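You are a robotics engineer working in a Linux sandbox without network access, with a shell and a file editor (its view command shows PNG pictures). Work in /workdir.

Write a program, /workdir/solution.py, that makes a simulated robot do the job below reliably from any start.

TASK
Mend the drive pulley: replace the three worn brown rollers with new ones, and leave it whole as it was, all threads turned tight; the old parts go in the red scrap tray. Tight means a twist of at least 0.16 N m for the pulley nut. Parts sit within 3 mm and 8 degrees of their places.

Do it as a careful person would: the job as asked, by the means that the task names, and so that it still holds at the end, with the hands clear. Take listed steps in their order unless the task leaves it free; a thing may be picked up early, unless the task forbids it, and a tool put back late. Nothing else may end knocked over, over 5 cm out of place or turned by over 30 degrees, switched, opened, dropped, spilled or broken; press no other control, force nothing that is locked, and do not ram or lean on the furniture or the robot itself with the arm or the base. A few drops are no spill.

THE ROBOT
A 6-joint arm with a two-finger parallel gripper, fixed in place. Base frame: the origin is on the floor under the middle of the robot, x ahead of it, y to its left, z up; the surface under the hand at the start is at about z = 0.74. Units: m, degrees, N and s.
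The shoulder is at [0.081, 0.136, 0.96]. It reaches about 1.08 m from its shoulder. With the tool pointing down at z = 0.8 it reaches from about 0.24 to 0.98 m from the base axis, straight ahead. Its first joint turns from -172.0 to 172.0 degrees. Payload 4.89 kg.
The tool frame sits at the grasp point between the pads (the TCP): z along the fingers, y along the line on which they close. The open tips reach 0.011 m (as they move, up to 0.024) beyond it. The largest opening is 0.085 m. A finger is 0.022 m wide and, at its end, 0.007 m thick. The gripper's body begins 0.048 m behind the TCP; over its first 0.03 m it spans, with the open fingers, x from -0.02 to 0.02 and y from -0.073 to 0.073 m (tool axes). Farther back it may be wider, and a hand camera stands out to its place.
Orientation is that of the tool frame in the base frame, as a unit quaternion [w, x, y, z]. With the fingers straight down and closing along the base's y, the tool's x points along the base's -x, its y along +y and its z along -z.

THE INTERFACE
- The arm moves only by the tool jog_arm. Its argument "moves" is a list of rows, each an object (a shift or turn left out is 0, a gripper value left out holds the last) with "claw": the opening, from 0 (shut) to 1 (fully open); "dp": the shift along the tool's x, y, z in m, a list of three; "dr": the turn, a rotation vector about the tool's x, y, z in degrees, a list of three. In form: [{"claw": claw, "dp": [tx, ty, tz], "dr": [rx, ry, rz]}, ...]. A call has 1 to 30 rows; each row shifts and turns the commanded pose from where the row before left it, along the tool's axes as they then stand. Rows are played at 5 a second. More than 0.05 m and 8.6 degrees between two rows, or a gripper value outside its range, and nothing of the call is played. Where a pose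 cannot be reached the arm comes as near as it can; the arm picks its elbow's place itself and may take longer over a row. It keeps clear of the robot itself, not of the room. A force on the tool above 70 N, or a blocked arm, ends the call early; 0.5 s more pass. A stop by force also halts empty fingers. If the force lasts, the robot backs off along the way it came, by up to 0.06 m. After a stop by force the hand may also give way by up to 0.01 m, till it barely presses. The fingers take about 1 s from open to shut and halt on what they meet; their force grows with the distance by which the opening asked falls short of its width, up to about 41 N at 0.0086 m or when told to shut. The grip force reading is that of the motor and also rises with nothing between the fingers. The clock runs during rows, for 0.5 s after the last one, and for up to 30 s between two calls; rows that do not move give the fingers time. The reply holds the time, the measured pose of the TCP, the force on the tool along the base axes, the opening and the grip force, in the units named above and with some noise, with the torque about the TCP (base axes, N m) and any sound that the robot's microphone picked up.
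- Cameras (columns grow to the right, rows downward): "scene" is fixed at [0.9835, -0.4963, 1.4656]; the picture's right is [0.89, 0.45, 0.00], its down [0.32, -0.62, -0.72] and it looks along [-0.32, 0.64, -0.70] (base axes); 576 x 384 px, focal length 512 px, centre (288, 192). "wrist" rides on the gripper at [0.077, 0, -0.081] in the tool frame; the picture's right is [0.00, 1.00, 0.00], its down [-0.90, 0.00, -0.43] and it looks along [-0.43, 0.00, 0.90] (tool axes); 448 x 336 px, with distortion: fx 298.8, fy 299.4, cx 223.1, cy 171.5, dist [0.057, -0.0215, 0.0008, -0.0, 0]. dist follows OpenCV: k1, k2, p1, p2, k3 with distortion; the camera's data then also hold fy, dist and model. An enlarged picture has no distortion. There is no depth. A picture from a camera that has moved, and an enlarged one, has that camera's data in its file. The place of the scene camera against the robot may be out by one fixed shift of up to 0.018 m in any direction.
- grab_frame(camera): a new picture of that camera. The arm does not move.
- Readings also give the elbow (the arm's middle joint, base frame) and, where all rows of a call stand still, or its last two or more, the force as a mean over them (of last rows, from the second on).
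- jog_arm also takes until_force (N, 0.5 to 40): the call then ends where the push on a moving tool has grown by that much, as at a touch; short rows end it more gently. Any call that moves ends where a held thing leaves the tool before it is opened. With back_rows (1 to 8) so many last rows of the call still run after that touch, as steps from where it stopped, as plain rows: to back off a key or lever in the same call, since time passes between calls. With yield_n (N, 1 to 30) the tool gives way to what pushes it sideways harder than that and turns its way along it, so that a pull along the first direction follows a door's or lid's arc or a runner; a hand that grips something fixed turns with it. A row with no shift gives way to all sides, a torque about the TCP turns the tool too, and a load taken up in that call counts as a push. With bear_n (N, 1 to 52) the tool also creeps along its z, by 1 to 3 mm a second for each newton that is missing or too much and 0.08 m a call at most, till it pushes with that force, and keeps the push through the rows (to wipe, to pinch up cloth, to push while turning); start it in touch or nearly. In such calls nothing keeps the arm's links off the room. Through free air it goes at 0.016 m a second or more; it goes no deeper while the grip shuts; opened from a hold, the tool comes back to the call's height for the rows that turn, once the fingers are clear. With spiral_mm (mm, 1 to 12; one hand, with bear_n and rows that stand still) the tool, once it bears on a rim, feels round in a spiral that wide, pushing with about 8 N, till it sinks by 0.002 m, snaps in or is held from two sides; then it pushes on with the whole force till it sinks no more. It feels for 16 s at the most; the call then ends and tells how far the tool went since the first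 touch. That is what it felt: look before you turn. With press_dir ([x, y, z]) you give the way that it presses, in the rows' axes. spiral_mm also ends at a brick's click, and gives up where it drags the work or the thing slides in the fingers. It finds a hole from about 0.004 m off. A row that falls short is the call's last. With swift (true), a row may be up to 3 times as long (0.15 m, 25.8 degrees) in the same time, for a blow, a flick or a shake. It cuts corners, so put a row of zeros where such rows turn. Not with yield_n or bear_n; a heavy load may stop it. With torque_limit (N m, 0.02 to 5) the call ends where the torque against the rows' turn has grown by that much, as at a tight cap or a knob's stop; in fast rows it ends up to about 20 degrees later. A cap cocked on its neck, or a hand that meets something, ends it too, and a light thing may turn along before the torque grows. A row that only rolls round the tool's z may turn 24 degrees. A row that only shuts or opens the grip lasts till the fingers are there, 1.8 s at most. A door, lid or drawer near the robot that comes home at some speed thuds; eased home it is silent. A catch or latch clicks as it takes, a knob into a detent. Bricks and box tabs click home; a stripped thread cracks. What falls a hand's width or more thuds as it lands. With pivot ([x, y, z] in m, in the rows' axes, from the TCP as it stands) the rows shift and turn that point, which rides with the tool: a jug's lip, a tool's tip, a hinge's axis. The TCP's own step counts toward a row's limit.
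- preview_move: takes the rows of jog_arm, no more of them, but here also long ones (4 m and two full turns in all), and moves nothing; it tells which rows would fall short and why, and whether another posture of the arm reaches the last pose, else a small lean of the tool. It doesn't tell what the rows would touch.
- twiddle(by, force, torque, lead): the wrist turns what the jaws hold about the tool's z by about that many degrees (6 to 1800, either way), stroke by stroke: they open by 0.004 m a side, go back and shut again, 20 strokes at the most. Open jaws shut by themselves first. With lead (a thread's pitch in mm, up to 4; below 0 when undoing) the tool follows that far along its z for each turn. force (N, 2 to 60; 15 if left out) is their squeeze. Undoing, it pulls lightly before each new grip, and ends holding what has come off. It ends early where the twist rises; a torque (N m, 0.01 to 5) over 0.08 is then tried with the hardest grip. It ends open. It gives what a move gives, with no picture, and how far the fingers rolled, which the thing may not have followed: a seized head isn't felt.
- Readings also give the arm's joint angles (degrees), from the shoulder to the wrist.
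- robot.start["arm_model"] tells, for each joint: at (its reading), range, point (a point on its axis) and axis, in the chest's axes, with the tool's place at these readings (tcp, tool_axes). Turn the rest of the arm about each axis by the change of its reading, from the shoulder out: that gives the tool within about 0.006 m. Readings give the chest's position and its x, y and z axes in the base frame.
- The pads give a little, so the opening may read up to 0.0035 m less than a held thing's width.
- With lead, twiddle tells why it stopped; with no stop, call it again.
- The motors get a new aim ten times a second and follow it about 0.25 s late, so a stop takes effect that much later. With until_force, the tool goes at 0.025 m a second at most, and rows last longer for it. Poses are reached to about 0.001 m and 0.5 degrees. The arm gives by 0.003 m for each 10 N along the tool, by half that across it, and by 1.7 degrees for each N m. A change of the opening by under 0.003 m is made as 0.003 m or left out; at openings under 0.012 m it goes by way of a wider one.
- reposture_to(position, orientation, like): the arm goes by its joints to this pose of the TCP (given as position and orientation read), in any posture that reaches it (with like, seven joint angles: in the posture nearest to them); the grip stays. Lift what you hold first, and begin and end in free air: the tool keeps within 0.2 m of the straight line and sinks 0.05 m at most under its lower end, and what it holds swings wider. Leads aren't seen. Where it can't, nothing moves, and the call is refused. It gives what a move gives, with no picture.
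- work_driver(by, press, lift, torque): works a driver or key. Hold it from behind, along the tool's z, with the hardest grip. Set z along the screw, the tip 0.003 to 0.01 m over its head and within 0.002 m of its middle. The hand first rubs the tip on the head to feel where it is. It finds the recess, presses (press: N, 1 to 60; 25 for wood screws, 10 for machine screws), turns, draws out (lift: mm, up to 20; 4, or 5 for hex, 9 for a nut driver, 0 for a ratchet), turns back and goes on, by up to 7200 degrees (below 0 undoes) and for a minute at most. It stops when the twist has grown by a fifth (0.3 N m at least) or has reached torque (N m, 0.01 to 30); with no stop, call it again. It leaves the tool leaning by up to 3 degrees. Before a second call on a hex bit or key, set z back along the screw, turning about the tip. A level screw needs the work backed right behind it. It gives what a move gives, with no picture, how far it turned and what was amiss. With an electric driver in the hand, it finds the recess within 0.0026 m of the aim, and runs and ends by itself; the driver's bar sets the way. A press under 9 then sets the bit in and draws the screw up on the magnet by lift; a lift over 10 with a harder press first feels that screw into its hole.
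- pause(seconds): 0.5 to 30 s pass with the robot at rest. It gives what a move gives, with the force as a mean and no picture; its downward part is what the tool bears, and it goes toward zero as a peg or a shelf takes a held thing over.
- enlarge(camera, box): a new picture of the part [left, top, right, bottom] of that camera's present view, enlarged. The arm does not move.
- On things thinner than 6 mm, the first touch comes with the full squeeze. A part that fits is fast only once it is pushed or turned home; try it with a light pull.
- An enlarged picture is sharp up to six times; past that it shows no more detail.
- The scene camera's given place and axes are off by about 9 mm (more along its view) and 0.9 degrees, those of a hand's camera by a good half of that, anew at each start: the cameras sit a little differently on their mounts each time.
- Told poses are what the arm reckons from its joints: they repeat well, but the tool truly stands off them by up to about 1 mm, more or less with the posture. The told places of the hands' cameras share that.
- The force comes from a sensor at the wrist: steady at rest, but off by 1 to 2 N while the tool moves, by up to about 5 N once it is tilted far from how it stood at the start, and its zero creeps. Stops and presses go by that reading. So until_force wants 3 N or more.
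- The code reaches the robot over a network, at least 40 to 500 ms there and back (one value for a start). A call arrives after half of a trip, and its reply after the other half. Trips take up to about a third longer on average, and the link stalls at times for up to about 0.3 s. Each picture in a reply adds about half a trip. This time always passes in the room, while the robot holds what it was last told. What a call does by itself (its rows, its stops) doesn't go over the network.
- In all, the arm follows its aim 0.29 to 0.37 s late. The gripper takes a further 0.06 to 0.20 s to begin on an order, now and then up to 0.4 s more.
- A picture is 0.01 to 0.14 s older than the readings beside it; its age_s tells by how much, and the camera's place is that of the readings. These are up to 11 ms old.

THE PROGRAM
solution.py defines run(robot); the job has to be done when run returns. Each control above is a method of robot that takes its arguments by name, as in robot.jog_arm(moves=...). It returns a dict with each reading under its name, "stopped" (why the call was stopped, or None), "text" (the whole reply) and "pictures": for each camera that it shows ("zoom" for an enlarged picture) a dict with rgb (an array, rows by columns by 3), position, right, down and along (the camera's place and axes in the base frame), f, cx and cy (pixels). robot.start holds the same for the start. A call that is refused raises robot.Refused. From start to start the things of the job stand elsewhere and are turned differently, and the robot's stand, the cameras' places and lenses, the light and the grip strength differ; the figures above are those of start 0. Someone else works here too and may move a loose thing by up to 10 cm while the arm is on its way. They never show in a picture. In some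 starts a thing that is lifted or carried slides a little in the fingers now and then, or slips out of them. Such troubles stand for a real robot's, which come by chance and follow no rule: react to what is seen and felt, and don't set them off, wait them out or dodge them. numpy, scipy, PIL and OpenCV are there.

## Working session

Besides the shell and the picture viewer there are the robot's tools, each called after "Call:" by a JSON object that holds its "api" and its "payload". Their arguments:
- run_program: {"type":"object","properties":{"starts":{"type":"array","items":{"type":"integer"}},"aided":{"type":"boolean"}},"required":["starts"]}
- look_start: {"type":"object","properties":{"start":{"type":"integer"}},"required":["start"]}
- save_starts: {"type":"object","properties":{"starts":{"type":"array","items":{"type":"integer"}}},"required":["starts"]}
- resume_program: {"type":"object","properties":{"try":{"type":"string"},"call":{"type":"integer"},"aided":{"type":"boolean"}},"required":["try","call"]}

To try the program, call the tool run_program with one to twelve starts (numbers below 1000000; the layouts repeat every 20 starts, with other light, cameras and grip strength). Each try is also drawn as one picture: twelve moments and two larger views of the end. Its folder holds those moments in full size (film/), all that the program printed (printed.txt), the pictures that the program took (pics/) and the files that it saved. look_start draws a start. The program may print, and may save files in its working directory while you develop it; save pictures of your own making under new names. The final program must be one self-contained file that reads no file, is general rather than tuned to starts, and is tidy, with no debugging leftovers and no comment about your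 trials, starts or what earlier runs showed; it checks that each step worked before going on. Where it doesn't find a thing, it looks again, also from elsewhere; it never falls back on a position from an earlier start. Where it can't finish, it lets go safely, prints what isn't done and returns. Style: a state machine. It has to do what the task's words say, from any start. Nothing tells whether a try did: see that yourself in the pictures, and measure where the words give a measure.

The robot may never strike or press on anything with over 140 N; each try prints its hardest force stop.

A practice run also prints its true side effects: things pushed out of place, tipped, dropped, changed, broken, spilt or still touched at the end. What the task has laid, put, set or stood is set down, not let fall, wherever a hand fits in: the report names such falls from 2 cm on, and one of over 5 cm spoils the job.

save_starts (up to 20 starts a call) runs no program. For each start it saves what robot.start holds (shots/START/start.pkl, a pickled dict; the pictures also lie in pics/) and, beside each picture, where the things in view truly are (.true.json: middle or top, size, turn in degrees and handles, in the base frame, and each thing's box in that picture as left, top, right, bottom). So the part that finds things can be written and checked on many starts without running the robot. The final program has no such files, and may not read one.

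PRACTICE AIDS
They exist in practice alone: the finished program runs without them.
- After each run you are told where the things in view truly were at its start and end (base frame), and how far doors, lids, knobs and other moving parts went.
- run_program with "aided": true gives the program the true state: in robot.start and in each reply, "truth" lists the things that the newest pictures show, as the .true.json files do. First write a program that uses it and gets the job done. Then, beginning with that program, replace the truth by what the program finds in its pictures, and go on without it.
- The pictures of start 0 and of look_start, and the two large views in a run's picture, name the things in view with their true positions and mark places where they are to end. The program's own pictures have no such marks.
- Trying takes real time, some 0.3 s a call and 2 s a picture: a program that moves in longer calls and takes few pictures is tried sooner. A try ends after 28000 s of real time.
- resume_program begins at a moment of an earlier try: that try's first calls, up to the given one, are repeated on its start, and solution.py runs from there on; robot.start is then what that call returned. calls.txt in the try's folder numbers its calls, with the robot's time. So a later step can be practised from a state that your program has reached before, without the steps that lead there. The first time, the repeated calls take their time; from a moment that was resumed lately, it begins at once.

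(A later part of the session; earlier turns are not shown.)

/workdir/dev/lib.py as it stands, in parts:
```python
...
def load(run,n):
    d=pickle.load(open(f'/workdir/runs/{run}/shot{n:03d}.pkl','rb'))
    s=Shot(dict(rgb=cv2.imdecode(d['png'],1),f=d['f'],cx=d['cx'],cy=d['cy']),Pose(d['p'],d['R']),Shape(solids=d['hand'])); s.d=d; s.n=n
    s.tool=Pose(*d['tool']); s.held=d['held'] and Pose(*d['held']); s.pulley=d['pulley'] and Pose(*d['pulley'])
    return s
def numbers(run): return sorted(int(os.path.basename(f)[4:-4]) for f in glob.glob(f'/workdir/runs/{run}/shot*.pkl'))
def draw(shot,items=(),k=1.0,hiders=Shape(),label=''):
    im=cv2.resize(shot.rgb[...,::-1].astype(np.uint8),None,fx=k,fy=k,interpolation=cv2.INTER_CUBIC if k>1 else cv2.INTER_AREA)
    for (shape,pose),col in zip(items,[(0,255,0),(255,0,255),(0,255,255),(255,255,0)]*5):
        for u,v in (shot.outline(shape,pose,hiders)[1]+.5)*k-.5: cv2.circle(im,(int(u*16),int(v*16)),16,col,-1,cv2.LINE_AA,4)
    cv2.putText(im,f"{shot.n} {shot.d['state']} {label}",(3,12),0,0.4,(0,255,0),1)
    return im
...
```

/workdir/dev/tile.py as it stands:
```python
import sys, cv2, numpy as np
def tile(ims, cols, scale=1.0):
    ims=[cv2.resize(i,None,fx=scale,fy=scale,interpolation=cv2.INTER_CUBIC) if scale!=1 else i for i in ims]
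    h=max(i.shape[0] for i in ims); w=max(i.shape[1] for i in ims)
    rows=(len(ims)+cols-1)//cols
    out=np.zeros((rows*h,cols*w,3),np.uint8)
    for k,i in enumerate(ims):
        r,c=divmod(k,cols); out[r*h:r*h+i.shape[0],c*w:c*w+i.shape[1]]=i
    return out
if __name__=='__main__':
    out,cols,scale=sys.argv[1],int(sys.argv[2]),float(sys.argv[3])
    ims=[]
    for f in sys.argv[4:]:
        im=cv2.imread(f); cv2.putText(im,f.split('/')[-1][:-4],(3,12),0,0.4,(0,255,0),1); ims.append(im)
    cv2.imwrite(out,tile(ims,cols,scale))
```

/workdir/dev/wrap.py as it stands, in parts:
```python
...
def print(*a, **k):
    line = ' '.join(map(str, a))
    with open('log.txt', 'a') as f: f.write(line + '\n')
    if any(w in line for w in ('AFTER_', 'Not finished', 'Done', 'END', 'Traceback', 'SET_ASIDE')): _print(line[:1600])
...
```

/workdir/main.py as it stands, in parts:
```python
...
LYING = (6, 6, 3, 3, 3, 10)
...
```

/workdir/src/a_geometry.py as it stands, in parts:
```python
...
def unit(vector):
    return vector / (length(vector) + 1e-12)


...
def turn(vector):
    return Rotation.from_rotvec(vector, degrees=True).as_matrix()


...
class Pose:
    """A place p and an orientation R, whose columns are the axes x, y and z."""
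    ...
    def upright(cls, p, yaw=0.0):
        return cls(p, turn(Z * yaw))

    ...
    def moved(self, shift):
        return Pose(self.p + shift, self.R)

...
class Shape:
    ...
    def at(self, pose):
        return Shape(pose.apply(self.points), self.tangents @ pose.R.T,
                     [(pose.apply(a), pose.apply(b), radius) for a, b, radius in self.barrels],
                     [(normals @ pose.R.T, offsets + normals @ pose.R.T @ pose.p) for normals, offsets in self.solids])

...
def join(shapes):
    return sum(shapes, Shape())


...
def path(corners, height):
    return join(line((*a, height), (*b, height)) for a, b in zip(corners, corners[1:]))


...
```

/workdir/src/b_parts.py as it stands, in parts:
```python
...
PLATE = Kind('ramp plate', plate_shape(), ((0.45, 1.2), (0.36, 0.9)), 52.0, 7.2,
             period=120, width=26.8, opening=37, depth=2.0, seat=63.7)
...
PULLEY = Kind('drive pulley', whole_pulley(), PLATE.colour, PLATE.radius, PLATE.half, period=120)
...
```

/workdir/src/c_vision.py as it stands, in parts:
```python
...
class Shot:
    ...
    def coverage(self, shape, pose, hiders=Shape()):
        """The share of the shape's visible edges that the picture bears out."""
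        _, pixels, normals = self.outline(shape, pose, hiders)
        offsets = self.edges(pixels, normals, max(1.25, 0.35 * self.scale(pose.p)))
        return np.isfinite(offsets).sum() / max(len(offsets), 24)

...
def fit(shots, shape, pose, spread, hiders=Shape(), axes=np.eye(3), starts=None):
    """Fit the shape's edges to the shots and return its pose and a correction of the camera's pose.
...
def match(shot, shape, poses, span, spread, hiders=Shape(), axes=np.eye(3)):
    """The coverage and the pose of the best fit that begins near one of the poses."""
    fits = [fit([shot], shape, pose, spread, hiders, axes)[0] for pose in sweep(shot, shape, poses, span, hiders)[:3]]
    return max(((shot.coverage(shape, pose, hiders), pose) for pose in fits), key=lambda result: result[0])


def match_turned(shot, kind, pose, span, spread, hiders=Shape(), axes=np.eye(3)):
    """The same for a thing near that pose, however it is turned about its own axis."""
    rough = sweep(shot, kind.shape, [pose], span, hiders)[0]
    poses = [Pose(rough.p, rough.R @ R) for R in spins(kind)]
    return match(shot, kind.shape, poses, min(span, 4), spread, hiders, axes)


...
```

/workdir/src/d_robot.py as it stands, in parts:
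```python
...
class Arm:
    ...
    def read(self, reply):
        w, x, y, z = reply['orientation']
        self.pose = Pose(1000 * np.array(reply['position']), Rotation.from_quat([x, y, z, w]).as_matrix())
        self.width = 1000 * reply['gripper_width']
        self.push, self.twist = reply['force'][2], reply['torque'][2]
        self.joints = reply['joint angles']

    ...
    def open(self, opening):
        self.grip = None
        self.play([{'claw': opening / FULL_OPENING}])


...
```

```bash
cd /workdir && grep -E "err\[|^[0-9]+s .*(APPROACH|ALIGN|RELEASE|AFTER|CHECK|INSPECT)|feel left" runs/026_start106/log.txt | sed -n 12,135p | sed -E 's/ yaw [-0-9.]+ axis\[[^]]*\]//; s/ w [0-9.]+ z.*//' | cut -c1-130
```

```text
148s c77 APPROACH spacer ring to the mat
    s80 spacer ring cov 0.82 at[645.6 -520.6 817.1] d[0.5 -0.5 -0.0] err[0.6 -0.6 0.1] yaw -90 tilt 0
    feel left None off[0.3 0.1 -0.1] F 0.2
    feel left -0.0 off[-0.8 -0.5 -0.0] F 0.6
167s c87 RELEASE spacer ring to the mat
    s90 spacer ring cov 0.72 at[601.9 -658.2 746.1] d[-0.1 0.4 0.0] err[-0.1 -0.2 0.1] yaw -91 tilt 0
169s c90 APPROACH ramp plate to the mat
    s93 ramp plate cov 0.70 at[645.6 -519.7 803.8] d[0.6 0.4 -0.0] err[0.6 0.3 -0.2] yaw -90 tilt 0
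    feel left None off[-0.4 -0.1 -0.6] F -0.1
    feel left -0.0 off[0.1 0.6 -0.0] F -0.3
189s c100 RELEASE ramp plate to the mat
    s103 ramp plate cov 0.69 at[720.0 -312.7 747.4] d[-0.2 -0.1 -0.0] err[-0.0 0.3 0.4] yaw -60 tilt 0
192s c103 INSPECT 
    s109 scrap tray cov 0.95 at[595.7 -360.1 750.0] d[0.2 0.3 -4.1] err[1.7 -2.1 -4.0] yaw -59 tilt 0
    s109 scrap tray cov 0.96 at[595.9 -360.1 749.2] d[0.1 -0.5 -0.8] err[1.9 -2.1 -4.8] yaw -59 tilt 0
199s c109 APPROACH worn roller to the tray
    s111 worn roller cov 0.97 at[671.8 -504.6 786.1] d[0.0 -0.2 -0.0] err[-0.2 -0.6 0.1] yaw 30 tilt 90
    feel left None off[0.1 0.1 -0.5] F 0.5
    s117 scrap tray cov 0.84 at[596.2 -356.8 749.2] d[-0.1 -0.2 0.0] err[2.2 1.2 -4.8] yaw -59 tilt 0
    feel left -0.2 off[0.2 -0.4 -0.2] F 0.8
225s c120 RELEASE worn roller to the tray
    s123 worn roller cov 0.85 at[562.8 -336.5 754.1] d[-1.4 2.8 -0.0] err[-0.2 1.5 0.1] yaw -60 tilt 90
228s c123 APPROACH worn roller to the tray
    s126 worn roller cov 1.00 at[618.5 -504.5 786.1] d[0.4 0.3 -0.0] err[0.5 -0.5 0.1] yaw 150 tilt 90
    feel left None off[0.2 -0.1 0.5] F 0.0
    s132 scrap tray cov 0.96 at[596.5 -359.3 749.2] d[-0.3 -0.1 0.0] err[2.5 -1.3 -4.8] yaw -59 tilt 0
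    feel left 0.0 off[0.1 -0.1 0.0] F 0.7
250s c135 RELEASE worn roller to the tray
    s138 worn roller cov 0.83 at[596.9 -324.0 754.1] d[1.8 -1.1 0.0] err[-0.1 0.0 0.1] yaw 150 tilt 90
253s c138 APPROACH worn roller to the tray
    s141 worn roller cov 1.00 at[645.4 -550.2 786.1] d[0.1 0.9 -0.0] err[0.4 0.8 0.1] yaw -90 tilt 90
    feel left None off[0.8 -0.5 0.8] F -0.2
    s147 scrap tray cov 0.99 at[594.0 -360.7 749.2] d[-0.1 0.2 0.0] err[-0.0 -2.7 -4.8] yaw -59 tilt 0
    feel left -0.3 off[0.2 0.0 -0.3] F 0.4
276s c150 RELEASE worn roller to the tray
    s153 worn roller cov 0.93 at[579.8 -372.2 754.1] d[1.1 -2.2 -0.0] err[-0.2 -0.2 0.1] yaw -60 tilt 90
    s157 new roller cov 0.82 at[762.1 -451.3 749.4] d[-1.7 1.1 1.8] err[2.1 -3.3 -6.6] yaw -170 tilt 90
    s157 new roller cov 0.81 at[762.2 -451.4 748.8] d[0.0 -0.1 -0.6] err[2.2 -3.4 -7.2] yaw -170 tilt 90
    s159 new roller cov 0.93 at[761.8 -450.8 748.8] d[-0.2 0.3 -0.0] err[1.8 -2.8 -7.2] yaw -170 tilt 90
290s c159 APPROACH new roller to the pulley
    s161 new roller cov 0.83 at[763.2 -447.8 751.1] d[1.4 3.0 2.4] err[3.2 0.2 -4.9] yaw -170 tilt 90
    joint at[760.8 -449.7 756.3] err[0.8 -1.7 0.3] yaw -170 tilt 90 cov[0.76 0.21]
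    s164 new roller cov 0.89 at[763.6 -448.3 748.8] d[-0.0 -0.4 -0.0] err[3.6 -0.3 -7.2] yaw -170 tilt 90
296s c164 APPROACH new roller to the pulley
    s166 new roller cov 0.97 at[764.3 -447.2 749.3] d[0.8 1.1 0.5] err[4.3 0.8 -6.7] yaw -170 tilt 90
    joint at[763.2 -448.2 751.4] err[3.2 -0.2 -4.6] yaw -170 tilt 90 cov[0.97 0.83]
    feel left None off[0.0 0.0 0.9] F 2.6
309s c171 ALIGN new roller to the pulley
    s172 new roller cov 0.62 at[672.2 -505.2 814.1] d[0.0 -0.2 -0.0] err[3.2 0.8 -4.9] yaw -153 tilt 90
    feel left -0.5 off[0.3 0.1 -0.5] F -0.3
314s c174 RELEASE new roller to the pulley
    s177 new roller cov 1.00 at[671.9 -504.1 786.1] d[-0.2 0.1 -0.0] err[-0.1 -0.1 0.1] yaw -150 tilt 90
    s180 new roller cov 0.94 at[771.3 -489.8 748.3] d[-1.1 -1.4 0.7] err[3.3 1.2 -7.7] yaw -170 tilt 90
    s180 new roller cov 0.94 at[771.6 -489.8 746.4] d[0.5 0.1 -1.8] err[3.6 1.2 -9.6] yaw -170 tilt 90
    s182 new roller cov 0.88 at[770.9 -489.5 746.4] d[0.1 -0.0 0.0] err[2.9 1.5 -9.6] yaw -170 tilt 90
326s c182 APPROACH new roller to the pulley
    s184 new roller cov 1.00 at[773.5 -491.6 747.3] d[2.7 -2.1 0.8] err[5.5 -0.6 -8.7] yaw -170 tilt 90
    joint at[770.6 -491.2 751.6] err[2.6 -0.2 -4.4] yaw -170 tilt 90 cov[0.35 1.00]
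    s187 new roller cov 0.97 at[771.5 -491.1 746.4] d[0.2 0.3 0.0] err[3.5 -0.1 -9.6] yaw -170 tilt 90
332s c187 APPROACH new roller to the pulley
    s189 new roller cov 0.97 at[774.3 -491.4 746.2] d[2.8 -0.3 -0.2] err[6.3 -0.4 -9.8] yaw -170 tilt 90
    joint at[770.9 -491.8 751.3] err[2.9 -0.8 -4.7] yaw -170 tilt 90 cov[0.96 0.82]
    feel left None off[0.2 -0.2 1.3] F 2.7
345s c194 ALIGN new roller to the pulley
    s195 new roller cov 0.62 at[616.6 -505.1 813.9] d[-1.2 0.4 -0.0] err[1.6 -1.1 -3.1] yaw 164 tilt 90
    feel left -2.9 off[0.8 -0.4 -2.9] F 0.3
350s c197 RELEASE new roller to the pulley
    s200 new roller cov 0.95 at[618.6 -504.2 786.1] d[-0.3 1.0 0.0] err[0.6 0.8 0.1] yaw 150 tilt 90
    s203 new roller cov 0.87 at[755.8 -406.3 749.6] d[0.0 3.7 2.0] err[2.8 -1.3 -6.4] yaw -170 tilt 90
    s203 new roller cov 0.87 at[755.9 -406.3 749.1] d[0.2 -0.3 -0.5] err[2.9 -1.3 -6.9] yaw -170 tilt 90
    s205 new roller cov 0.93 at[755.7 -406.2 749.1] d[0.2 0.1 -0.0] err[2.7 -1.2 -6.9] yaw -170 tilt 90
364s c205 APPROACH new roller to the pulley
    s207 new roller cov 1.00 at[757.0 -404.3 748.9] d[1.4 1.9 -0.1] err[4.0 0.7 -7.1] yaw -170 tilt 90
    joint at[755.3 -405.6 751.9] err[2.3 -0.6 -4.1] yaw -170 tilt 90 cov[0.57 0.90]
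    feel left None off[-0.1 0.2 0.8] F 1.6
377s c212 ALIGN new roller to the pulley
    s213 new roller cov 0.58 at[647.0 -551.6 813.9] d[0.5 0.3 -0.1] err[1.0 -2.6 -4.1] yaw 86 tilt 90
    feel left -1.9 off[-0.2 -0.8 -1.9] F 0.4
382s c215 RELEASE new roller to the pulley
    s218 new roller cov 0.88 at[645.1 -550.9 786.1] d[-0.0 1.0 -0.0] err[0.1 0.1 0.1] yaw 90 tilt 90
385s c218 CHECK_ROLLERS 
    s220 white roller cov 0.98 at[645.2 -491.0 786.1] d[0.5 -2.0 -0.0] err[0.2 -3.0 0.1] yaw 91 tilt 90
    s220 white roller cov 0.81 at[619.2 -536.9 786.1] d[0.9 -1.1 0.0] err[1.2 -0.9 0.1] yaw -149 tilt 90
    s220 white roller cov 0.85 at[671.3 -536.4 786.1] d[-0.8 -1.0 0.0] err[-0.7 -1.4 0.1] yaw -30 tilt 90
    s220 new roller cov 0.82 at[670.9 -506.3 786.1] d[-0.9 -1.9 -0.0] err[-1.1 -2.3 0.1] yaw -150 tilt 90
    s220 new roller cov 0.88 at[618.8 -506.9 786.1] d[0.7 -2.1 -0.0] err[0.8 -1.9 0.1] yaw 150 tilt 90
    s220 new roller cov 0.90 at[645.0 -551.7 786.1] d[-0.3 -0.6 0.0] err[0.0 -0.7 0.1] yaw 90 tilt 90
    s222 ramp plate cov 0.85 at[720.2 -315.0 747.4] d[0.2 0.1 -0.0] err[0.2 -2.0 0.4] yaw -60 tilt 0
390s c222 APPROACH ramp plate to the pulley
    s224 ramp plate cov 0.96 at[722.5 -314.0 742.9] d[2.4 1.0 -4.5] err[2.5 -1.0 -4.1] yaw -60 tilt 0
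    joint at[721.4 -314.2 744.4] err[1.4 -1.2 -2.6] yaw -60 tilt 0 cov[0.52 0.72]
    s227 ramp plate cov 0.85 at[721.8 -314.1 747.4] d[-0.4 -0.0 -0.0] err[1.8 -1.1 0.4] yaw -60 tilt 0
398s c227 APPROACH ramp plate to the pulley
    s229 ramp plate cov 0.97 at[722.4 -314.2 743.0] d[0.6 -0.1 -4.4] err[2.4 -1.2 -4.0] yaw -60 tilt 0
    joint at[722.6 -314.4 742.6] err[2.6 -1.4 -4.4] yaw -60 tilt 0 cov[0.98 0.97]
    feel left None off[-0.2 -0.3 1.1] F 1.7
411s c234 AFTER_SLIP ramp plate to the pulley
    s236 ramp plate cov 0.86 at[720.9 -313.9 747.5] d[-0.2 0.3 -0.0] err[1.9 -0.9 0.5] yaw -60 tilt 0
414s c236 APPROACH ramp plate to the pulley
    s238 ramp plate cov 0.95 at[721.6 -314.1 743.0] d[0.7 -0.3 -4.5] err[2.6 -1.1 -4.0] yaw -60 tilt 0
    joint at[721.7 -314.3 742.8] err[2.7 -1.3 -4.2] yaw -60 tilt 0 cov[0.98 0.95]
    feel left None off[0.3 -0.0 0.9] F 2.3
429s c243 ALIGN ramp plate to the pulley
    s244 ramp plate cov 0.93 at[645.8 -520.7 847.1] d[-0.1 -0.2 0.0] err[1.8 -2.7 -4.9] yaw -89 tilt 0
    s244 ramp plate cov 0.93 at[645.8 -520.6 847.2] d[-0.1 -0.2 0.1] err[1.8 -2.6 -4.8] yaw -89 tilt 0
    s244 ramp plate cov 0.93 at[645.8 -520.6 847.2] d[-1.3 1.9 3.0] err[1.8 -2.6 -4.8] yaw -89 tilt 0
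    s244 ramp plate cov 0.93 at[645.8 -520.7 847.1] d[-2.5 3.9 6.0] err[1.8 -2.7 -4.9] yaw -89 tilt 0
    feel left 7.0 off[0.9 -1.3 7.0] F -3.6
    feel left 12.6 off[-0.1 -1.7 12.6] F -3.3
    feel left 18.5 off[1.6 -1.0 18.5] F -3.2
    feel left 23.8 off[1.0 -2.1 23.8] F -3.1
    feel left None off[0.3 -0.8 -4.5] F 4.4
    feel left -1.9 off[1.7 -3.1 -1.9] F -3.1
452s c257 RELEASE ramp plate to the pulley
    s260 ramp plate cov 0.77 at[644.6 -519.5 803.8] d[-1.4 2.2 -0.0] err[0.6 -0.5 -0.2] yaw -90 tilt 0
    s262 spacer ring cov 0.97 at[602.3 -659.7 746.1] d[-0.1 -0.1 0.0] err[0.3 -1.7 0.1] yaw -91 tilt 0
457s c262 APPROACH spacer ring to the pulley
    s264 spacer ring cov 0.99 at[603.0 -659.7 742.1] d[0.7 -0.0 -4.0] err[1.0 -1.7 -3.9] yaw -91 tilt 0
    joint at[603.2 -660.0 741.6] err[1.2 -2.0 -4.4] yaw -91 tilt 0 cov[0.74 0.99]
    feel left None off[0.3 0.5 1.3] F 2.3
470s c269 ALIGN spacer ring to the pulley
    s270 spacer ring cov 0.93 at[644.3 -520.8 849.4] d[0.1 -0.4 0.0] err[1.3 -2.8 -4.6] yaw -90 tilt 2
    s270 spacer ring cov 0.93 at[644.3 -520.8 849.4] d[-0.2 0.1 -0.0] err[1.3 -2.8 -4.6] yaw -90 tilt 2
    s270 spacer ring cov 0.98 at[644.5 -521.3 848.4] d[-0.8 1.1 2.0] err[1.5 -3.3 -5.6] yaw -90 tilt 2
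```

```bash
cd /workdir/dev && cat > t_s106.py <<'E'
from lib import *
run='026_start106'
S=[load(run,n) for n in (9,11,17)]
pl=Pose.upright((645,-520.1,803.8),30.5)
fix=Pose((3.67,-1.28,-8.59),turn((0.12,0.26,0.03)))
ims=[]
for s in S[2:]:
    ims.append(draw(s,[],2))
    s.camera=s.camera*fix
    ims.append(draw(s,[(PULLEY.shape,pl)],2))
cv2.imwrite('/tmp/a.png',np.hstack(ims))
print(S[0].rgb.shape,S[0].f)
E
python3 t_s106.py
```

```text
(333, 448, 3) 477.5
```

View /tmp/a.png

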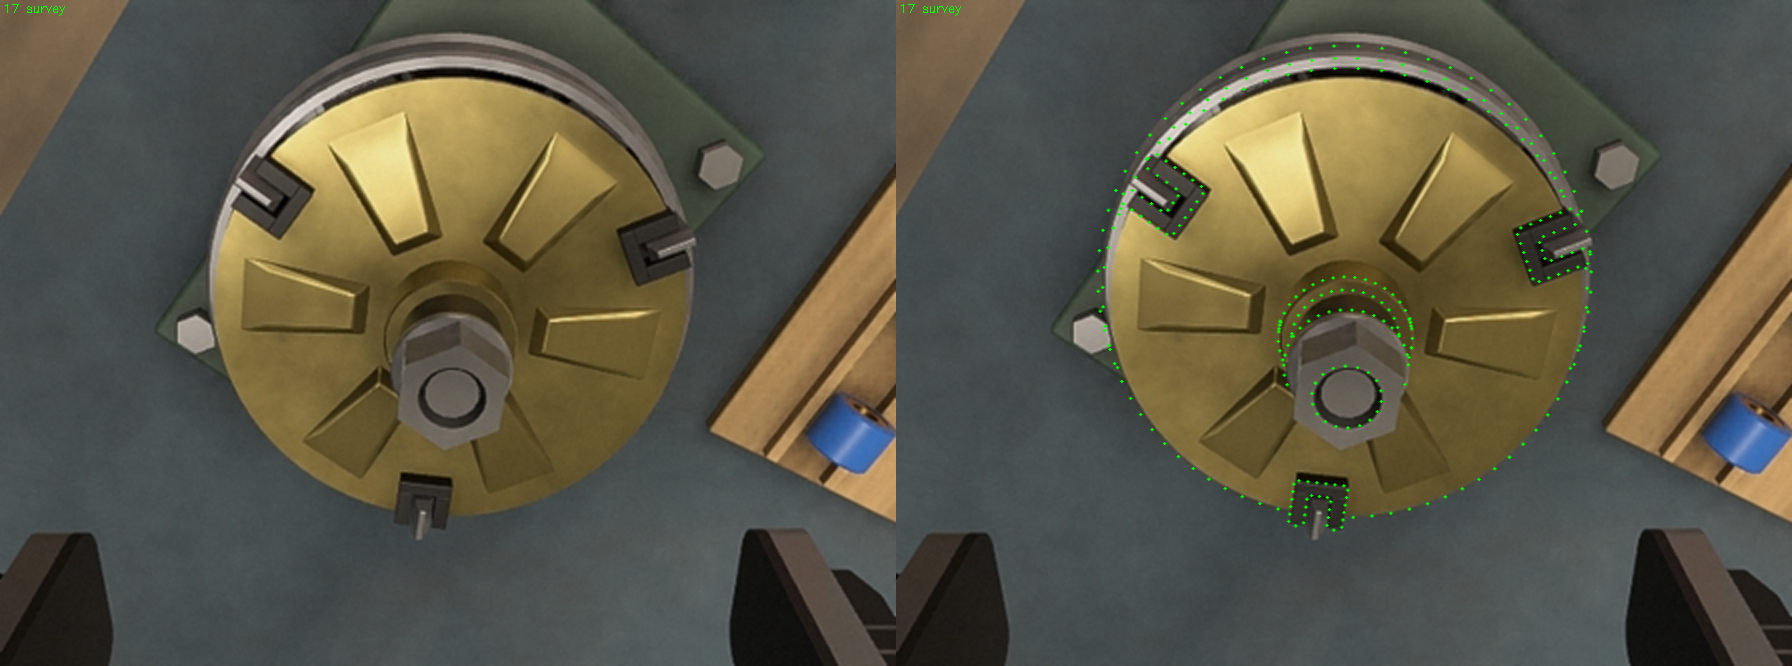

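```bash
cd /workdir/dev && cat > t_surv.py <<'E'
from lib import *
import re
def nearer(shot,plate):
    rough=match_turned(shot,PULLEY,plate,20,LYING)[1]
    sight=unit(rough.p-shot.camera.p)
    R=[match(shot,PULLEY.shape,[rough.moved(sight*d)],3,LYING) for d in range(-16,17,4)]
    return max(R,key=lambda r:r[0]),R
runs=sys.argv[1:]
for run in sorted(os.path.basename(d) for p in runs for d in glob.glob(f'/workdir/runs/{p}*')):
    S=[]
    for n in numbers(run):
        if n>40: break
        s=load(run,n)
        if s.d['state']=='survey': S.append(s)
    S=S[:6]
    close=[s for s in S if s.tool.p[2]<950]; far=[s for s in S if s.tool.p[2]>950]
    plate=S[0].pulley.moved(Z*PLATE.seat); shots=close+far; spread=(20,20,0,0,0,5,6,6,6,1,1,1)
    out=[]
    for mode in 0,1:
        t=time.time()
        if mode==0: starts=[match_turned(s,PULLEY,plate,20,LYING)[1] for s in shots]
        else:
            rs=[nearer(s,plate) for s in shots]; starts=[r[0][1] for r in rs]
        p,fix=fit(shots,PULLEY.shape,plate,spread,starts=starts)
        cov=[]
        for s in shots:
            c=s.camera; s.camera=c*fix; cov.append(s.coverage(PULLEY.shape,p)); s.camera=c
        out.append(f"fix{fix.p.round(1)} cov{np.round(cov,2)} {time.time()-t:.0f}s")
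    L=open(f'/workdir/runs/{run}/log.txt').read()
    zs=[float(m) for m in re.findall(r'joint at.*?err\[\S+ \S+ (\S+)\].*cov\[',L)]
    print(run,'zerr',np.median(zs).round(1) if zs else None,'\n  ','\n   '.join(out),flush=True)
E
(python3 t_surv.py 026 > /tmp/o1.txt &  python3 t_surv.py 020 025 > /tmp/o2.txt; wait); cat /tmp/o1.txt /tmp/o2.txt
```

```text
026_start100 zerr 0.2 
   fix[-4.7 -1.4 11.3] cov[0.93 0.95 0.95 0.83 0.91 0.9 ] 3s
   fix[-4.7 -1.4 11.3] cov[0.93 0.95 0.95 0.83 0.91 0.9 ] 7s
026_start101 zerr -0.5 
   fix[-2.8 -1.5 -6.3] cov[0.88 0.95 0.92 0.74 0.81 0.82] 3s
   fix[-2.8 -1.5 -6.3] cov[0.88 0.95 0.93 0.74 0.81 0.82] 11s
026_start102 zerr -0.4 
   fix[-2.7 -2.3  8.3] cov[0.92 0.94 0.93 0.75 0.88 0.85] 4s
   fix[-2.7 -2.3  8.3] cov[0.92 0.94 0.93 0.74 0.88 0.85] 9s
026_start103 zerr 0.2 
   fix[-2.2  2.3  2.8] cov[0.94 0.95 0.95 0.78 0.89 0.87] 3s
   fix[-2.2  2.3  2.8] cov[0.94 0.95 0.95 0.78 0.89 0.87] 8s
026_start104 zerr -0.8 
   fix[ 4.6 -3.3 -8.9] cov[0.7  0.73 0.77 0.9  0.87 0.86] 4s
   fix[  4.7  -3.9 -10.8] cov[0.91 0.94 0.93 0.88 0.86 0.86] 8s
026_start105 zerr 0.0 
   fix[-1.7 -2.2  7.3] cov[0.96 0.94 0.96 0.9  0.94 0.92] 4s
   fix[-1.7 -2.2  7.3] cov[0.96 0.94 0.96 0.9  0.94 0.92] 8s
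026_start106 zerr -4.3 
   fix[ 3.7 -1.3 -8.4] cov[0.64 0.64 0.71 0.9  0.89 0.89] 4s
   fix[  3.6  -1.6 -13.3] cov[0.95 0.93 0.95 0.88 0.88 0.89] 9s
026_start107 zerr -0.7 
   fix[-3.1  3.6  6.1] cov[0.92 0.93 0.91 0.77 0.8  0.82] 4s
   fix[-3.1  3.6  6.1] cov[0.91 0.93 0.91 0.77 0.8  0.82] 9s
026_start108 zerr -5.6 
   fix[ 0.1 -2.1 -3.6] cov[0.47 0.53 0.48 0.74 0.84 0.78] 4s
   fix[  0.1  -0.9 -13.9] cov[0.9  0.92 0.92 0.72 0.84 0.83] 9s
026_start109 zerr -1.2 
   fix[-1.5 -2.1  2.7] cov[0.94 0.94 0.95 0.8  0.83 0.88] 4s
   fix[-1.5 -2.1  2.7] cov[0.93 0.94 0.94 0.8  0.83 0.88] 7s
020_start10 zerr -0.3 
   fix[ 2.1 -1.1 -1.4] cov[0.91 0.94 0.95 0.83 0.9  0.91] 3s
   fix[ 2.1 -1.1 -1.4] cov[0.91 0.94 0.95 0.83 0.89 0.91] 7s
020_start11 zerr -0.6 
   fix[-0.8 -0.6  4.2] cov[0.91 0.93 0.92 0.86 0.88 0.87] 3s
   fix[-0.8 -0.6  4.2] cov[0.91 0.93 0.93 0.86 0.88 0.87] 9s
020_start12 zerr -1.2 
   fix[-2.9 -2.5  1.4] cov[0.93 0.94 0.93 0.83 0.86 0.87] 5s
   fix[-2.9 -2.5  1.4] cov[0.93 0.94 0.93 0.83 0.86 0.87] 9s
020_start13 zerr 0.2 
   fix[ 6.4  1.8 -1. ] cov[0.93 0.93 0.94 0.82 0.86 0.87] 3s
   fix[ 6.4  1.8 -1. ] cov[0.93 0.93 0.94 0.82 0.86 0.87] 7s
020_start14 zerr -1.0 
   fix[1.9 1.3 4. ] cov[0.91 0.92 0.89 0.8  0.78 0.82] 3s
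   fix[2.  1.3 4. ] cov[0.91 0.92 0.89 0.8  0.78 0.82] 7s
020_start15 zerr 0.0 
   fix[ 1.1  1.5 -2.1] cov[0.95 0.95 0.92 0.76 0.83 0.85] 4s
   fix[ 1.1  1.5 -2.1] cov[0.95 0.95 0.92 0.76 0.82 0.85] 8s
025_start1 zerr -0.4 
   fix[ 2.7  1.6 -4.5] cov[0.92 0.92 0.93 0.83 0.88 0.87] 3s
   fix[ 2.8  1.6 -4.4] cov[0.91 0.93 0.93 0.83 0.88 0.88] 8s
025_start17 zerr -0.1 
   fix[-1.8  9.3  2.1] cov[0.97 0.94 0.96 0.88 0.94 0.93] 4s
   fix[-1.8  9.3  2.1] cov[0.97 0.94 0.96 0.88 0.94 0.93] 9s
025_start18 zerr 0.3 
   fix[-2.1 -1.6  4.7] cov[0.95 0.95 0.96 0.91 0.94 0.94] 5s
   fix[-2.1 -1.6  4.7] cov[0.95 0.95 0.96 0.91 0.94 0.94] 8s
025_start38 zerr 2.3 
   fix[-2.3  2.6 -0.2] cov[0.97 0.95 0.95 0.95 0.96 0.94] 4s
   fix[-2.3  2.6 -0.2] cov[0.97 0.96 0.95 0.94 0.96 0.94] 8s
```

```bash
cd /workdir && awk '/c8[0-9] CARRY/{p=1} p{print}' runs/026_start108/log.txt | cut -c1-170 | head -90
```

```text
187s c89 CARRY spacer ring to the mat w 21.8 z 838.1 roll -3 F 0.2 T 0.0
      c90 t188.8 jog2 p[493.6 -569.2 878.9] j7 -3.1 F[-0.6 0.4 -0.3] Tz -0.02 w 21.8 
      c91 t191.2 jog13 p[449.9 -704.9 872.2] j7 -10.8 F[-0.3 0.4 -0.5] Tz -0.01 w 0.0 stopped in row 8: the held thing left the tool; the commanded pose is now the measur
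      SOUND 191.2 heard: thud
      c92 t192.4 jog1 p[450.0 -704.8 872.1] j7 -10.8 F[0.2 0.4 -0.2] Tz -0.02 w 0.0 
192s c92 AFTER_SLIP spacer ring to the mat w 0.0 z 872.1 roll -11 F -0.2 T -0.02
192s c92 LOCATE spacer ring to the mat w 0.0 z 872.1 roll -11 F -0.2 T -0.02
      c93 t194.6 jog6 p[473.5 -744.2 876.0] j7 -10.6 F[-1.0 0.4 0.1] Tz -0.01 w 84.6 
    s94 spacer ring cov 0.06 at[458.7 -702.7 746.2] d[2.4 4.0 -0.0] yaw 30.6 axis[0.00 -0.01 1.00] err[15.7 -18.7 -4.8] yaw -106 tilt 90
    s95 spacer ring cov 0.76 at[444.8 -686.0 750.8] d[-1.2 -2.2 4.7] yaw -16.0 axis[-0.96 0.28 -0.04] err[1.8 -2.0 -0.2] yaw -106 tilt 90
    s95 spacer ring cov 0.81 at[444.5 -687.1 750.0] d[0.0 0.1 -0.8] yaw -16.1 axis[-0.96 0.28 -0.04] err[1.5 -3.1 -1.0] yaw -106 tilt 90
195s c95 APPROACH spacer ring to the mat w 84.6 z 876.0 roll -11 F 0.1 T -0.01
      c96 t199.4 jog9 p[422.6 -681.4 797.4] j7 -60.3 F[1.5 1.4 -1.4] Tz -0.11 w 30.8 
    s97 spacer ring cov 0.46 at[443.0 -684.2 748.2] d[-1.5 2.9 -1.8] yaw -18.1 axis[-0.95 0.30 -0.01] err[-0.0 -0.2 -2.8] yaw -106 tilt 90
    joint at[445.3 -684.9 746.8] yaw -16.0 axis[-0.96 0.28 -0.04] err[2.3 -0.9 -4.2] yaw -106 tilt 90 cov[0.78 0.49]
199s c97 LOCATE spacer ring to the mat w 30.8 z 797.4 roll -60 F -1.4 T -0.11
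      c98 t201.7 jog2 p[423.2 -681.5 876.4] j7 -60.2 F[1.1 1.7 -1.7] Tz -0.14 w 30.8 
      c99 t203.5 jog4 p[489.4 -695.1 875.9] j7 -60.4 F[-0.9 0.0 -0.3] Tz -0.01 w 84.6 
    s100 spacer ring cov 0.73 at[445.5 -683.7 750.0] d[0.2 -0.1 -0.0] yaw -16.5 axis[-0.96 0.28 -0.04] err[2.5 0.3 -1.0] yaw -106 tilt 90
    s101 spacer ring cov 0.75 at[445.4 -683.7 751.1] d[-1.0 2.2 5.0] yaw -15.8 axis[-0.96 0.27 -0.01] err[2.4 0.3 0.1] yaw -106 tilt 90
    s101 spacer ring cov 0.75 at[445.4 -683.8 750.8] d[0.1 -0.0 -0.3] yaw -15.9 axis[-0.96 0.27 -0.01] err[2.4 0.2 -0.2] yaw -106 tilt 90
    s101 spacer ring cov 0.50 at[446.1 -682.8 745.0] d[-0.2 3.1 -1.2] yaw -60.2 axis[0.09 -0.33 0.94] err[3.1 1.2 -6.0] yaw -106 tilt 90
    s101 spacer ring cov 0.47 at[446.1 -682.8 744.3] d[0.1 -0.1 -0.6] yaw -60.4 axis[0.07 -0.33 0.94] err[3.1 1.2 -6.7] yaw -106 tilt 90
    s102 spacer ring cov 0.08 at[410.9 -680.9 751.1] d[-3.6 -4.3 5.0] yaw -90.4 axis[0.01 1.00 -0.00] err[-32.1 3.1 0.1] yaw -106 tilt 90
    s102 spacer ring cov 0.14 at[410.9 -683.1 750.4] d[-3.7 -6.5 4.3] yaw 90.0 axis[0.05 0.43 0.90] err[-32.1 0.9 -0.6] yaw -106 tilt 90
204s c102 APPROACH spacer ring to the mat w 84.6 z 875.9 roll -60 F -0.3 T -0.01
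      c103 t210.1 jog7 p[424.8 -678.1 797.8] j7 -59.9 F[1.6 1.7 -1.4] Tz -0.13 w 31.2 
    s104 spacer ring cov 0.93 at[449.5 -685.6 744.6] d[4.0 -1.8 -5.3] yaw 163.8 axis[-0.96 0.28 0.03] err[6.5 -1.6 -6.4] yaw -106 tilt 90
    joint at[445.7 -684.0 748.1] yaw -16.8 axis[-0.97 0.26 -0.03] err[2.7 0.0 -2.9] yaw -106 tilt 90 cov[0.73 0.55]
210s c104 LOCATE spacer ring to the mat w 31.2 z 797.8 roll -60 F -1.4 T -0.13
      c105 t212.4 jog2 p[424.4 -677.6 875.8] j7 -59.9 F[1.5 2.4 -1.3] Tz -0.17 w 31.2 
      c106 t214.2 jog4 p[491.2 -692.2 876.3] j7 -60.1 F[-1.2 0.2 -0.8] Tz -0.01 w 85.0 
    s107 spacer ring cov 0.76 at[446.1 -683.6 750.0] d[0.2 0.2 -0.0] yaw -16.5 axis[-0.96 0.29 -0.04] err[3.1 0.4 -1.0] yaw -106 tilt 90
    s108 spacer ring cov 0.73 at[446.0 -683.7 750.2] d[-1.3 2.6 4.0] yaw -15.9 axis[-0.96 0.27 -0.01] err[3.0 0.3 -0.8] yaw -106 tilt 90
    s108 spacer ring cov 0.76 at[446.2 -683.8 748.0] d[0.2 -0.4 -2.1] yaw -16.0 axis[-0.96 0.28 -0.01] err[3.2 0.2 -3.0] yaw -106 tilt 90
    s108 spacer ring cov 0.41 at[445.4 -684.1 744.8] d[-2.0 2.2 -1.3] yaw -30.0 axis[0.39 -0.18 0.90] err[2.4 -0.1 -6.2] yaw -106 tilt 90
    s108 spacer ring cov 0.40 at[445.3 -684.1 744.6] d[-0.0 0.0 -0.1] yaw -30.0 axis[0.39 -0.19 0.90] err[2.3 -0.1 -6.4] yaw -106 tilt 90
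    s109 spacer ring cov 0.15 at[484.9 -652.7 750.9] d[4.0 5.5 4.7] yaw -122.0 axis[0.51 0.86 -0.01] err[41.9 31.3 -0.1] yaw -106 tilt 90
    s109 spacer ring cov 0.24 at[474.6 -651.3 750.5] d[-6.3 6.9 4.4] yaw 90.0 axis[-0.01 0.95 0.30] err[31.6 32.7 -0.5] yaw -106 tilt 90
214s c109 APPROACH spacer ring to the mat w 85.0 z 876.3 roll -60 F -0.8 T -0.01
      c110 t221.0 jog7 p[424.9 -676.9 797.4] j7 -59.6 F[1.7 2.3 -1.0] Tz -0.16 w 31.6 
    s111 spacer ring cov 0.90 at[450.1 -686.1 744.1] d[4.1 -2.5 -5.9] yaw -15.9 axis[-0.96 0.28 -0.03] err[7.1 -2.1 -6.9] yaw -106 tilt 90
    joint at[446.2 -684.6 746.6] yaw -16.8 axis[-0.96 0.28 -0.02] err[3.2 -0.6 -4.4] yaw -106 tilt 90 cov[0.73 0.57]
221s c111 GRASP spacer ring to the mat w 31.6 z 797.4 roll -60 F -1.0 T -0.16
      c112 t224.5 jog8 p[446.2 -684.6 797.3] j7 -54.2 F[-0.6 -0.1 0.3] Tz 0.0 w 31.6 
      c113 t226.3 jog4 p[446.4 -684.5 784.6] j7 -54.2 F[-0.9 0.2 -0.2] Tz 0.0 w 31.6 
      c114 t228.7 jog7 p[446.2 -685.0 769.8] j7 -54.0 F[-0.3 0.2 0.2] Tz 0.0 w 31.6 
    feel left None off[-0.0 -0.4 0.7] F 0.2
      c115 t230.3 jog1 p[446.1 -685.0 769.9] j7 -54.5 F[-0.4 0.2 0.7] Tz 0.0 w 21.8 
230s c115 CARRY spacer ring to the mat w 21.8 z 769.9 roll -55 F 0.7 T 0.0
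      c116 t232.3 jog5 p[445.6 -684.9 877.2] j7 -54.5 F[-0.6 0.3 -0.9] Tz -0.01 w 21.8 
      c117 t237.0 jog18 p[417.0 -723.8 786.8] j7 54.8 F[-2.2 3.2 -1.7] Tz -0.44 w 21.8 
237s c117 SET_DOWN spacer ring to the mat w 21.8 z 786.8 roll 55 F -1.7 T -0.44
      c118 t238.8 jog4 p[424.8 -719.3 778.6] j7 55.2 F[-3.3 2.7 -2.2] Tz -0.45 w 21.8 
      c119 t242.5 jog13 p[439.0 -712.1 764.7] j7 57.3 F[-2.3 2.8 -0.6] Tz -0.4 w 21.8 stopped in row 13: the force on the tool changed by as much as was asked; the comman
    feel left -5.2 off[3.9 1.6 -3.1] F -0.6
242s c119 RELEASE spacer ring to the mat w 21.8 z 764.7 roll 57 F -0.6 T -0.4
      c120 t243.9 jog1 p[439.0 -712.1 764.7] j7 57.3 F[-2.7 2.7 -1.9] Tz -0.42 w 30.8 
      c121 t245.5 jog3 p[419.4 -723.0 784.2] j7 55.6 F[-1.8 2.8 -1.9] Tz -0.4 w 30.8 
246s c121 LOCATE spacer ring to the mat w 30.8 z 784.2 roll 56 F -1.9 T -0.4
      c122 t247.1 jog3 p[419.3 -722.9 876.2] j7 55.7 F[-2.0 2.4 -2.2] Tz -0.36 w 30.8 
      c123 t249.1 jog5 p[426.8 -741.4 876.8] j7 55.5 F[-0.6 1.0 0.1] Tz 0.0 w 85.0 
    s124 spacer ring cov 0.18 at[447.0 -708.2 748.9] d[-3.5 -1.8 -0.0] yaw 28.8 axis[0.61 0.33 0.72] err[1.0 -0.2 2.9] yaw 177 tilt 0
    s125 spacer ring cov 0.95 at[443.9 -711.1 739.9] d[-1.4 1.1 -6.2] yaw 0.0 axis[0.01 0.01 1.00] err[-2.1 -3.1 -6.1] yaw 177 tilt 0
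    s125 spacer ring cov 0.94 at[443.7 -711.3 738.2] d[-0.2 -0.2 -1.7] yaw 0.0 axis[0.01 0.01 1.00] err[-2.3 -3.3 -7.8] yaw 177 tilt 0
249s c125 APPROACH spacer ring to the mat w 85.0 z 876.8 roll 55 F 0.1 T 0.0
      c126 t254.5 jog9 p[443.3 -711.0 788.3] j7 -11.4 F[-0.3 0.2 0.3] Tz 0.0 w 33.9 
    s127 spacer ring cov 0.99 at[447.9 -711.6 736.0] d[4.2 -0.3 -2.2] yaw 0.2 axis[-0.01 0.02 1.00] err[1.9 -3.6 -10.0] yaw 177 tilt 0
    joint at[445.8 -709.7 740.8] yaw -0.0 axis[0.04 0.05 1.00] err[-0.2 -1.7 -5.2] yaw 177 tilt 0 cov[0.27 0.54]
254s c127 LOCATE spacer ring to the mat w 33.9 z 788.3 roll -11 F 0.3 T 0.0
      c128 t256.8 jog2 p[443.3 -711.3 876.1] j7 -11.4 F[-1.1 0.2 -0.2] Tz -0.01 w 33.9 
      c129 t258.4 jog3 p[466.3 -749.7 875.8] j7 -11.2 F[-0.6 0.9 -0.7] Tz -0.01 w 84.6 
    s130 spacer ring cov 0.74 at[447.9 -711.1 738.2] d[0.1 -0.0 -0.0] yaw -0.2 axis[0.01 0.01 1.00] err[1.9 -3.1 -7.8] yaw 177 tilt 0
    s131 spacer ring cov 0.52 at[447.1 -709.6 744.8] d[0.0 -0.9 -1.3] yaw -0.0 axis[-0.01 0.01 1.00] err[1.1 -1.6 -1.2] yaw 177 tilt 0
    s131 spacer ring cov 0.92 at[447.5 -710.7 740.3] d[0.3 -0.9 -4.6] yaw 0.3 axis[-0.02 -0.04 1.00] err[1.5 -2.7 -5.7] yaw 177 tilt 0
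258s c131 APPROACH spacer ring to the mat w 84.6 z 875.8 roll -11 F -0.7 T -0.01
      c132 t262.9 jog6 p[446.7 -710.8 790.7] j7 -11.4 F[-0.5 0.4 0.1] Tz 0.0 w 33.9 
    s133 spacer ring cov 0.95 at[447.7 -711.7 736.0] d[0.2 -1.0 -4.2] yaw -0.1 axis[-0.01 0.01 1.00] err[1.7 -3.7 -10.0] yaw 177 tilt 0
    joint at[447.8 -711.8 735.8] yaw 0.3 axis[-0.01 0.03 1.00] err[1.8 -3.8 -10.2] yaw 177 tilt 0 cov[0.92 0.99]
263s c133 GRASP spacer ring to the mat w 33.9 z 790.7 roll -12 F 0.1 T 0.0
      c134 t266.9 jog5 p[448.0 -711.9 772.6] j7 -11.0 F[-0.2 -0.4 -0.2] Tz 0.01 w 33.9 
      c135 t268.9 jog8 p[448.0 -711.6 763.2] j7 -11.0 F[-0.3 0.6 1.5] Tz 0.01 w 33.9 stopped in row 6: the force on the tool changed by as much as was asked; the commande
    feel left 6.9 off[0.2 0.2 6.9] F 1.5
      c136 t270.1 jog1 p[448.1 -711.7 786.1] j7 -11.5 F[-0.2 0.4 -0.5] Tz -0.02 w 33.9 
270s c136 LOCATE spacer ring to the mat w 33.9 z 786.1 roll -12 F -0.5 T -0.02
      c137 t271.7 jog3 p[448.0 -711.6 876.1] j7 -11.5 F[-1.1 0.7 -0.5] Tz 0.0 w 33.9 
      c138 t273.9 jog3 p[470.0 -750.5 876.5] j7 -11.4 F[-0.5 0.5 0.2] Tz -0.01 w 85.0 
    s139 spacer ring cov 0.82 at[447.7 -712.1 735.8] d[-0.3 0.1 -0.0] yaw -0.2 axis[-0.01 0.03 1.00] err[1.7 -4.1 -10.2] yaw 177 tilt 0
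274s c139 APPROACH spacer ring to the mat w 85.0 z 876.5 roll -11 F 0.2 T -0.01
      c140 t278.0 jog7 p[447.8 -711.7 786.4] j7 19.0 F[-0.5 0.1 0.2] Tz 0.0 w 33.5 
```

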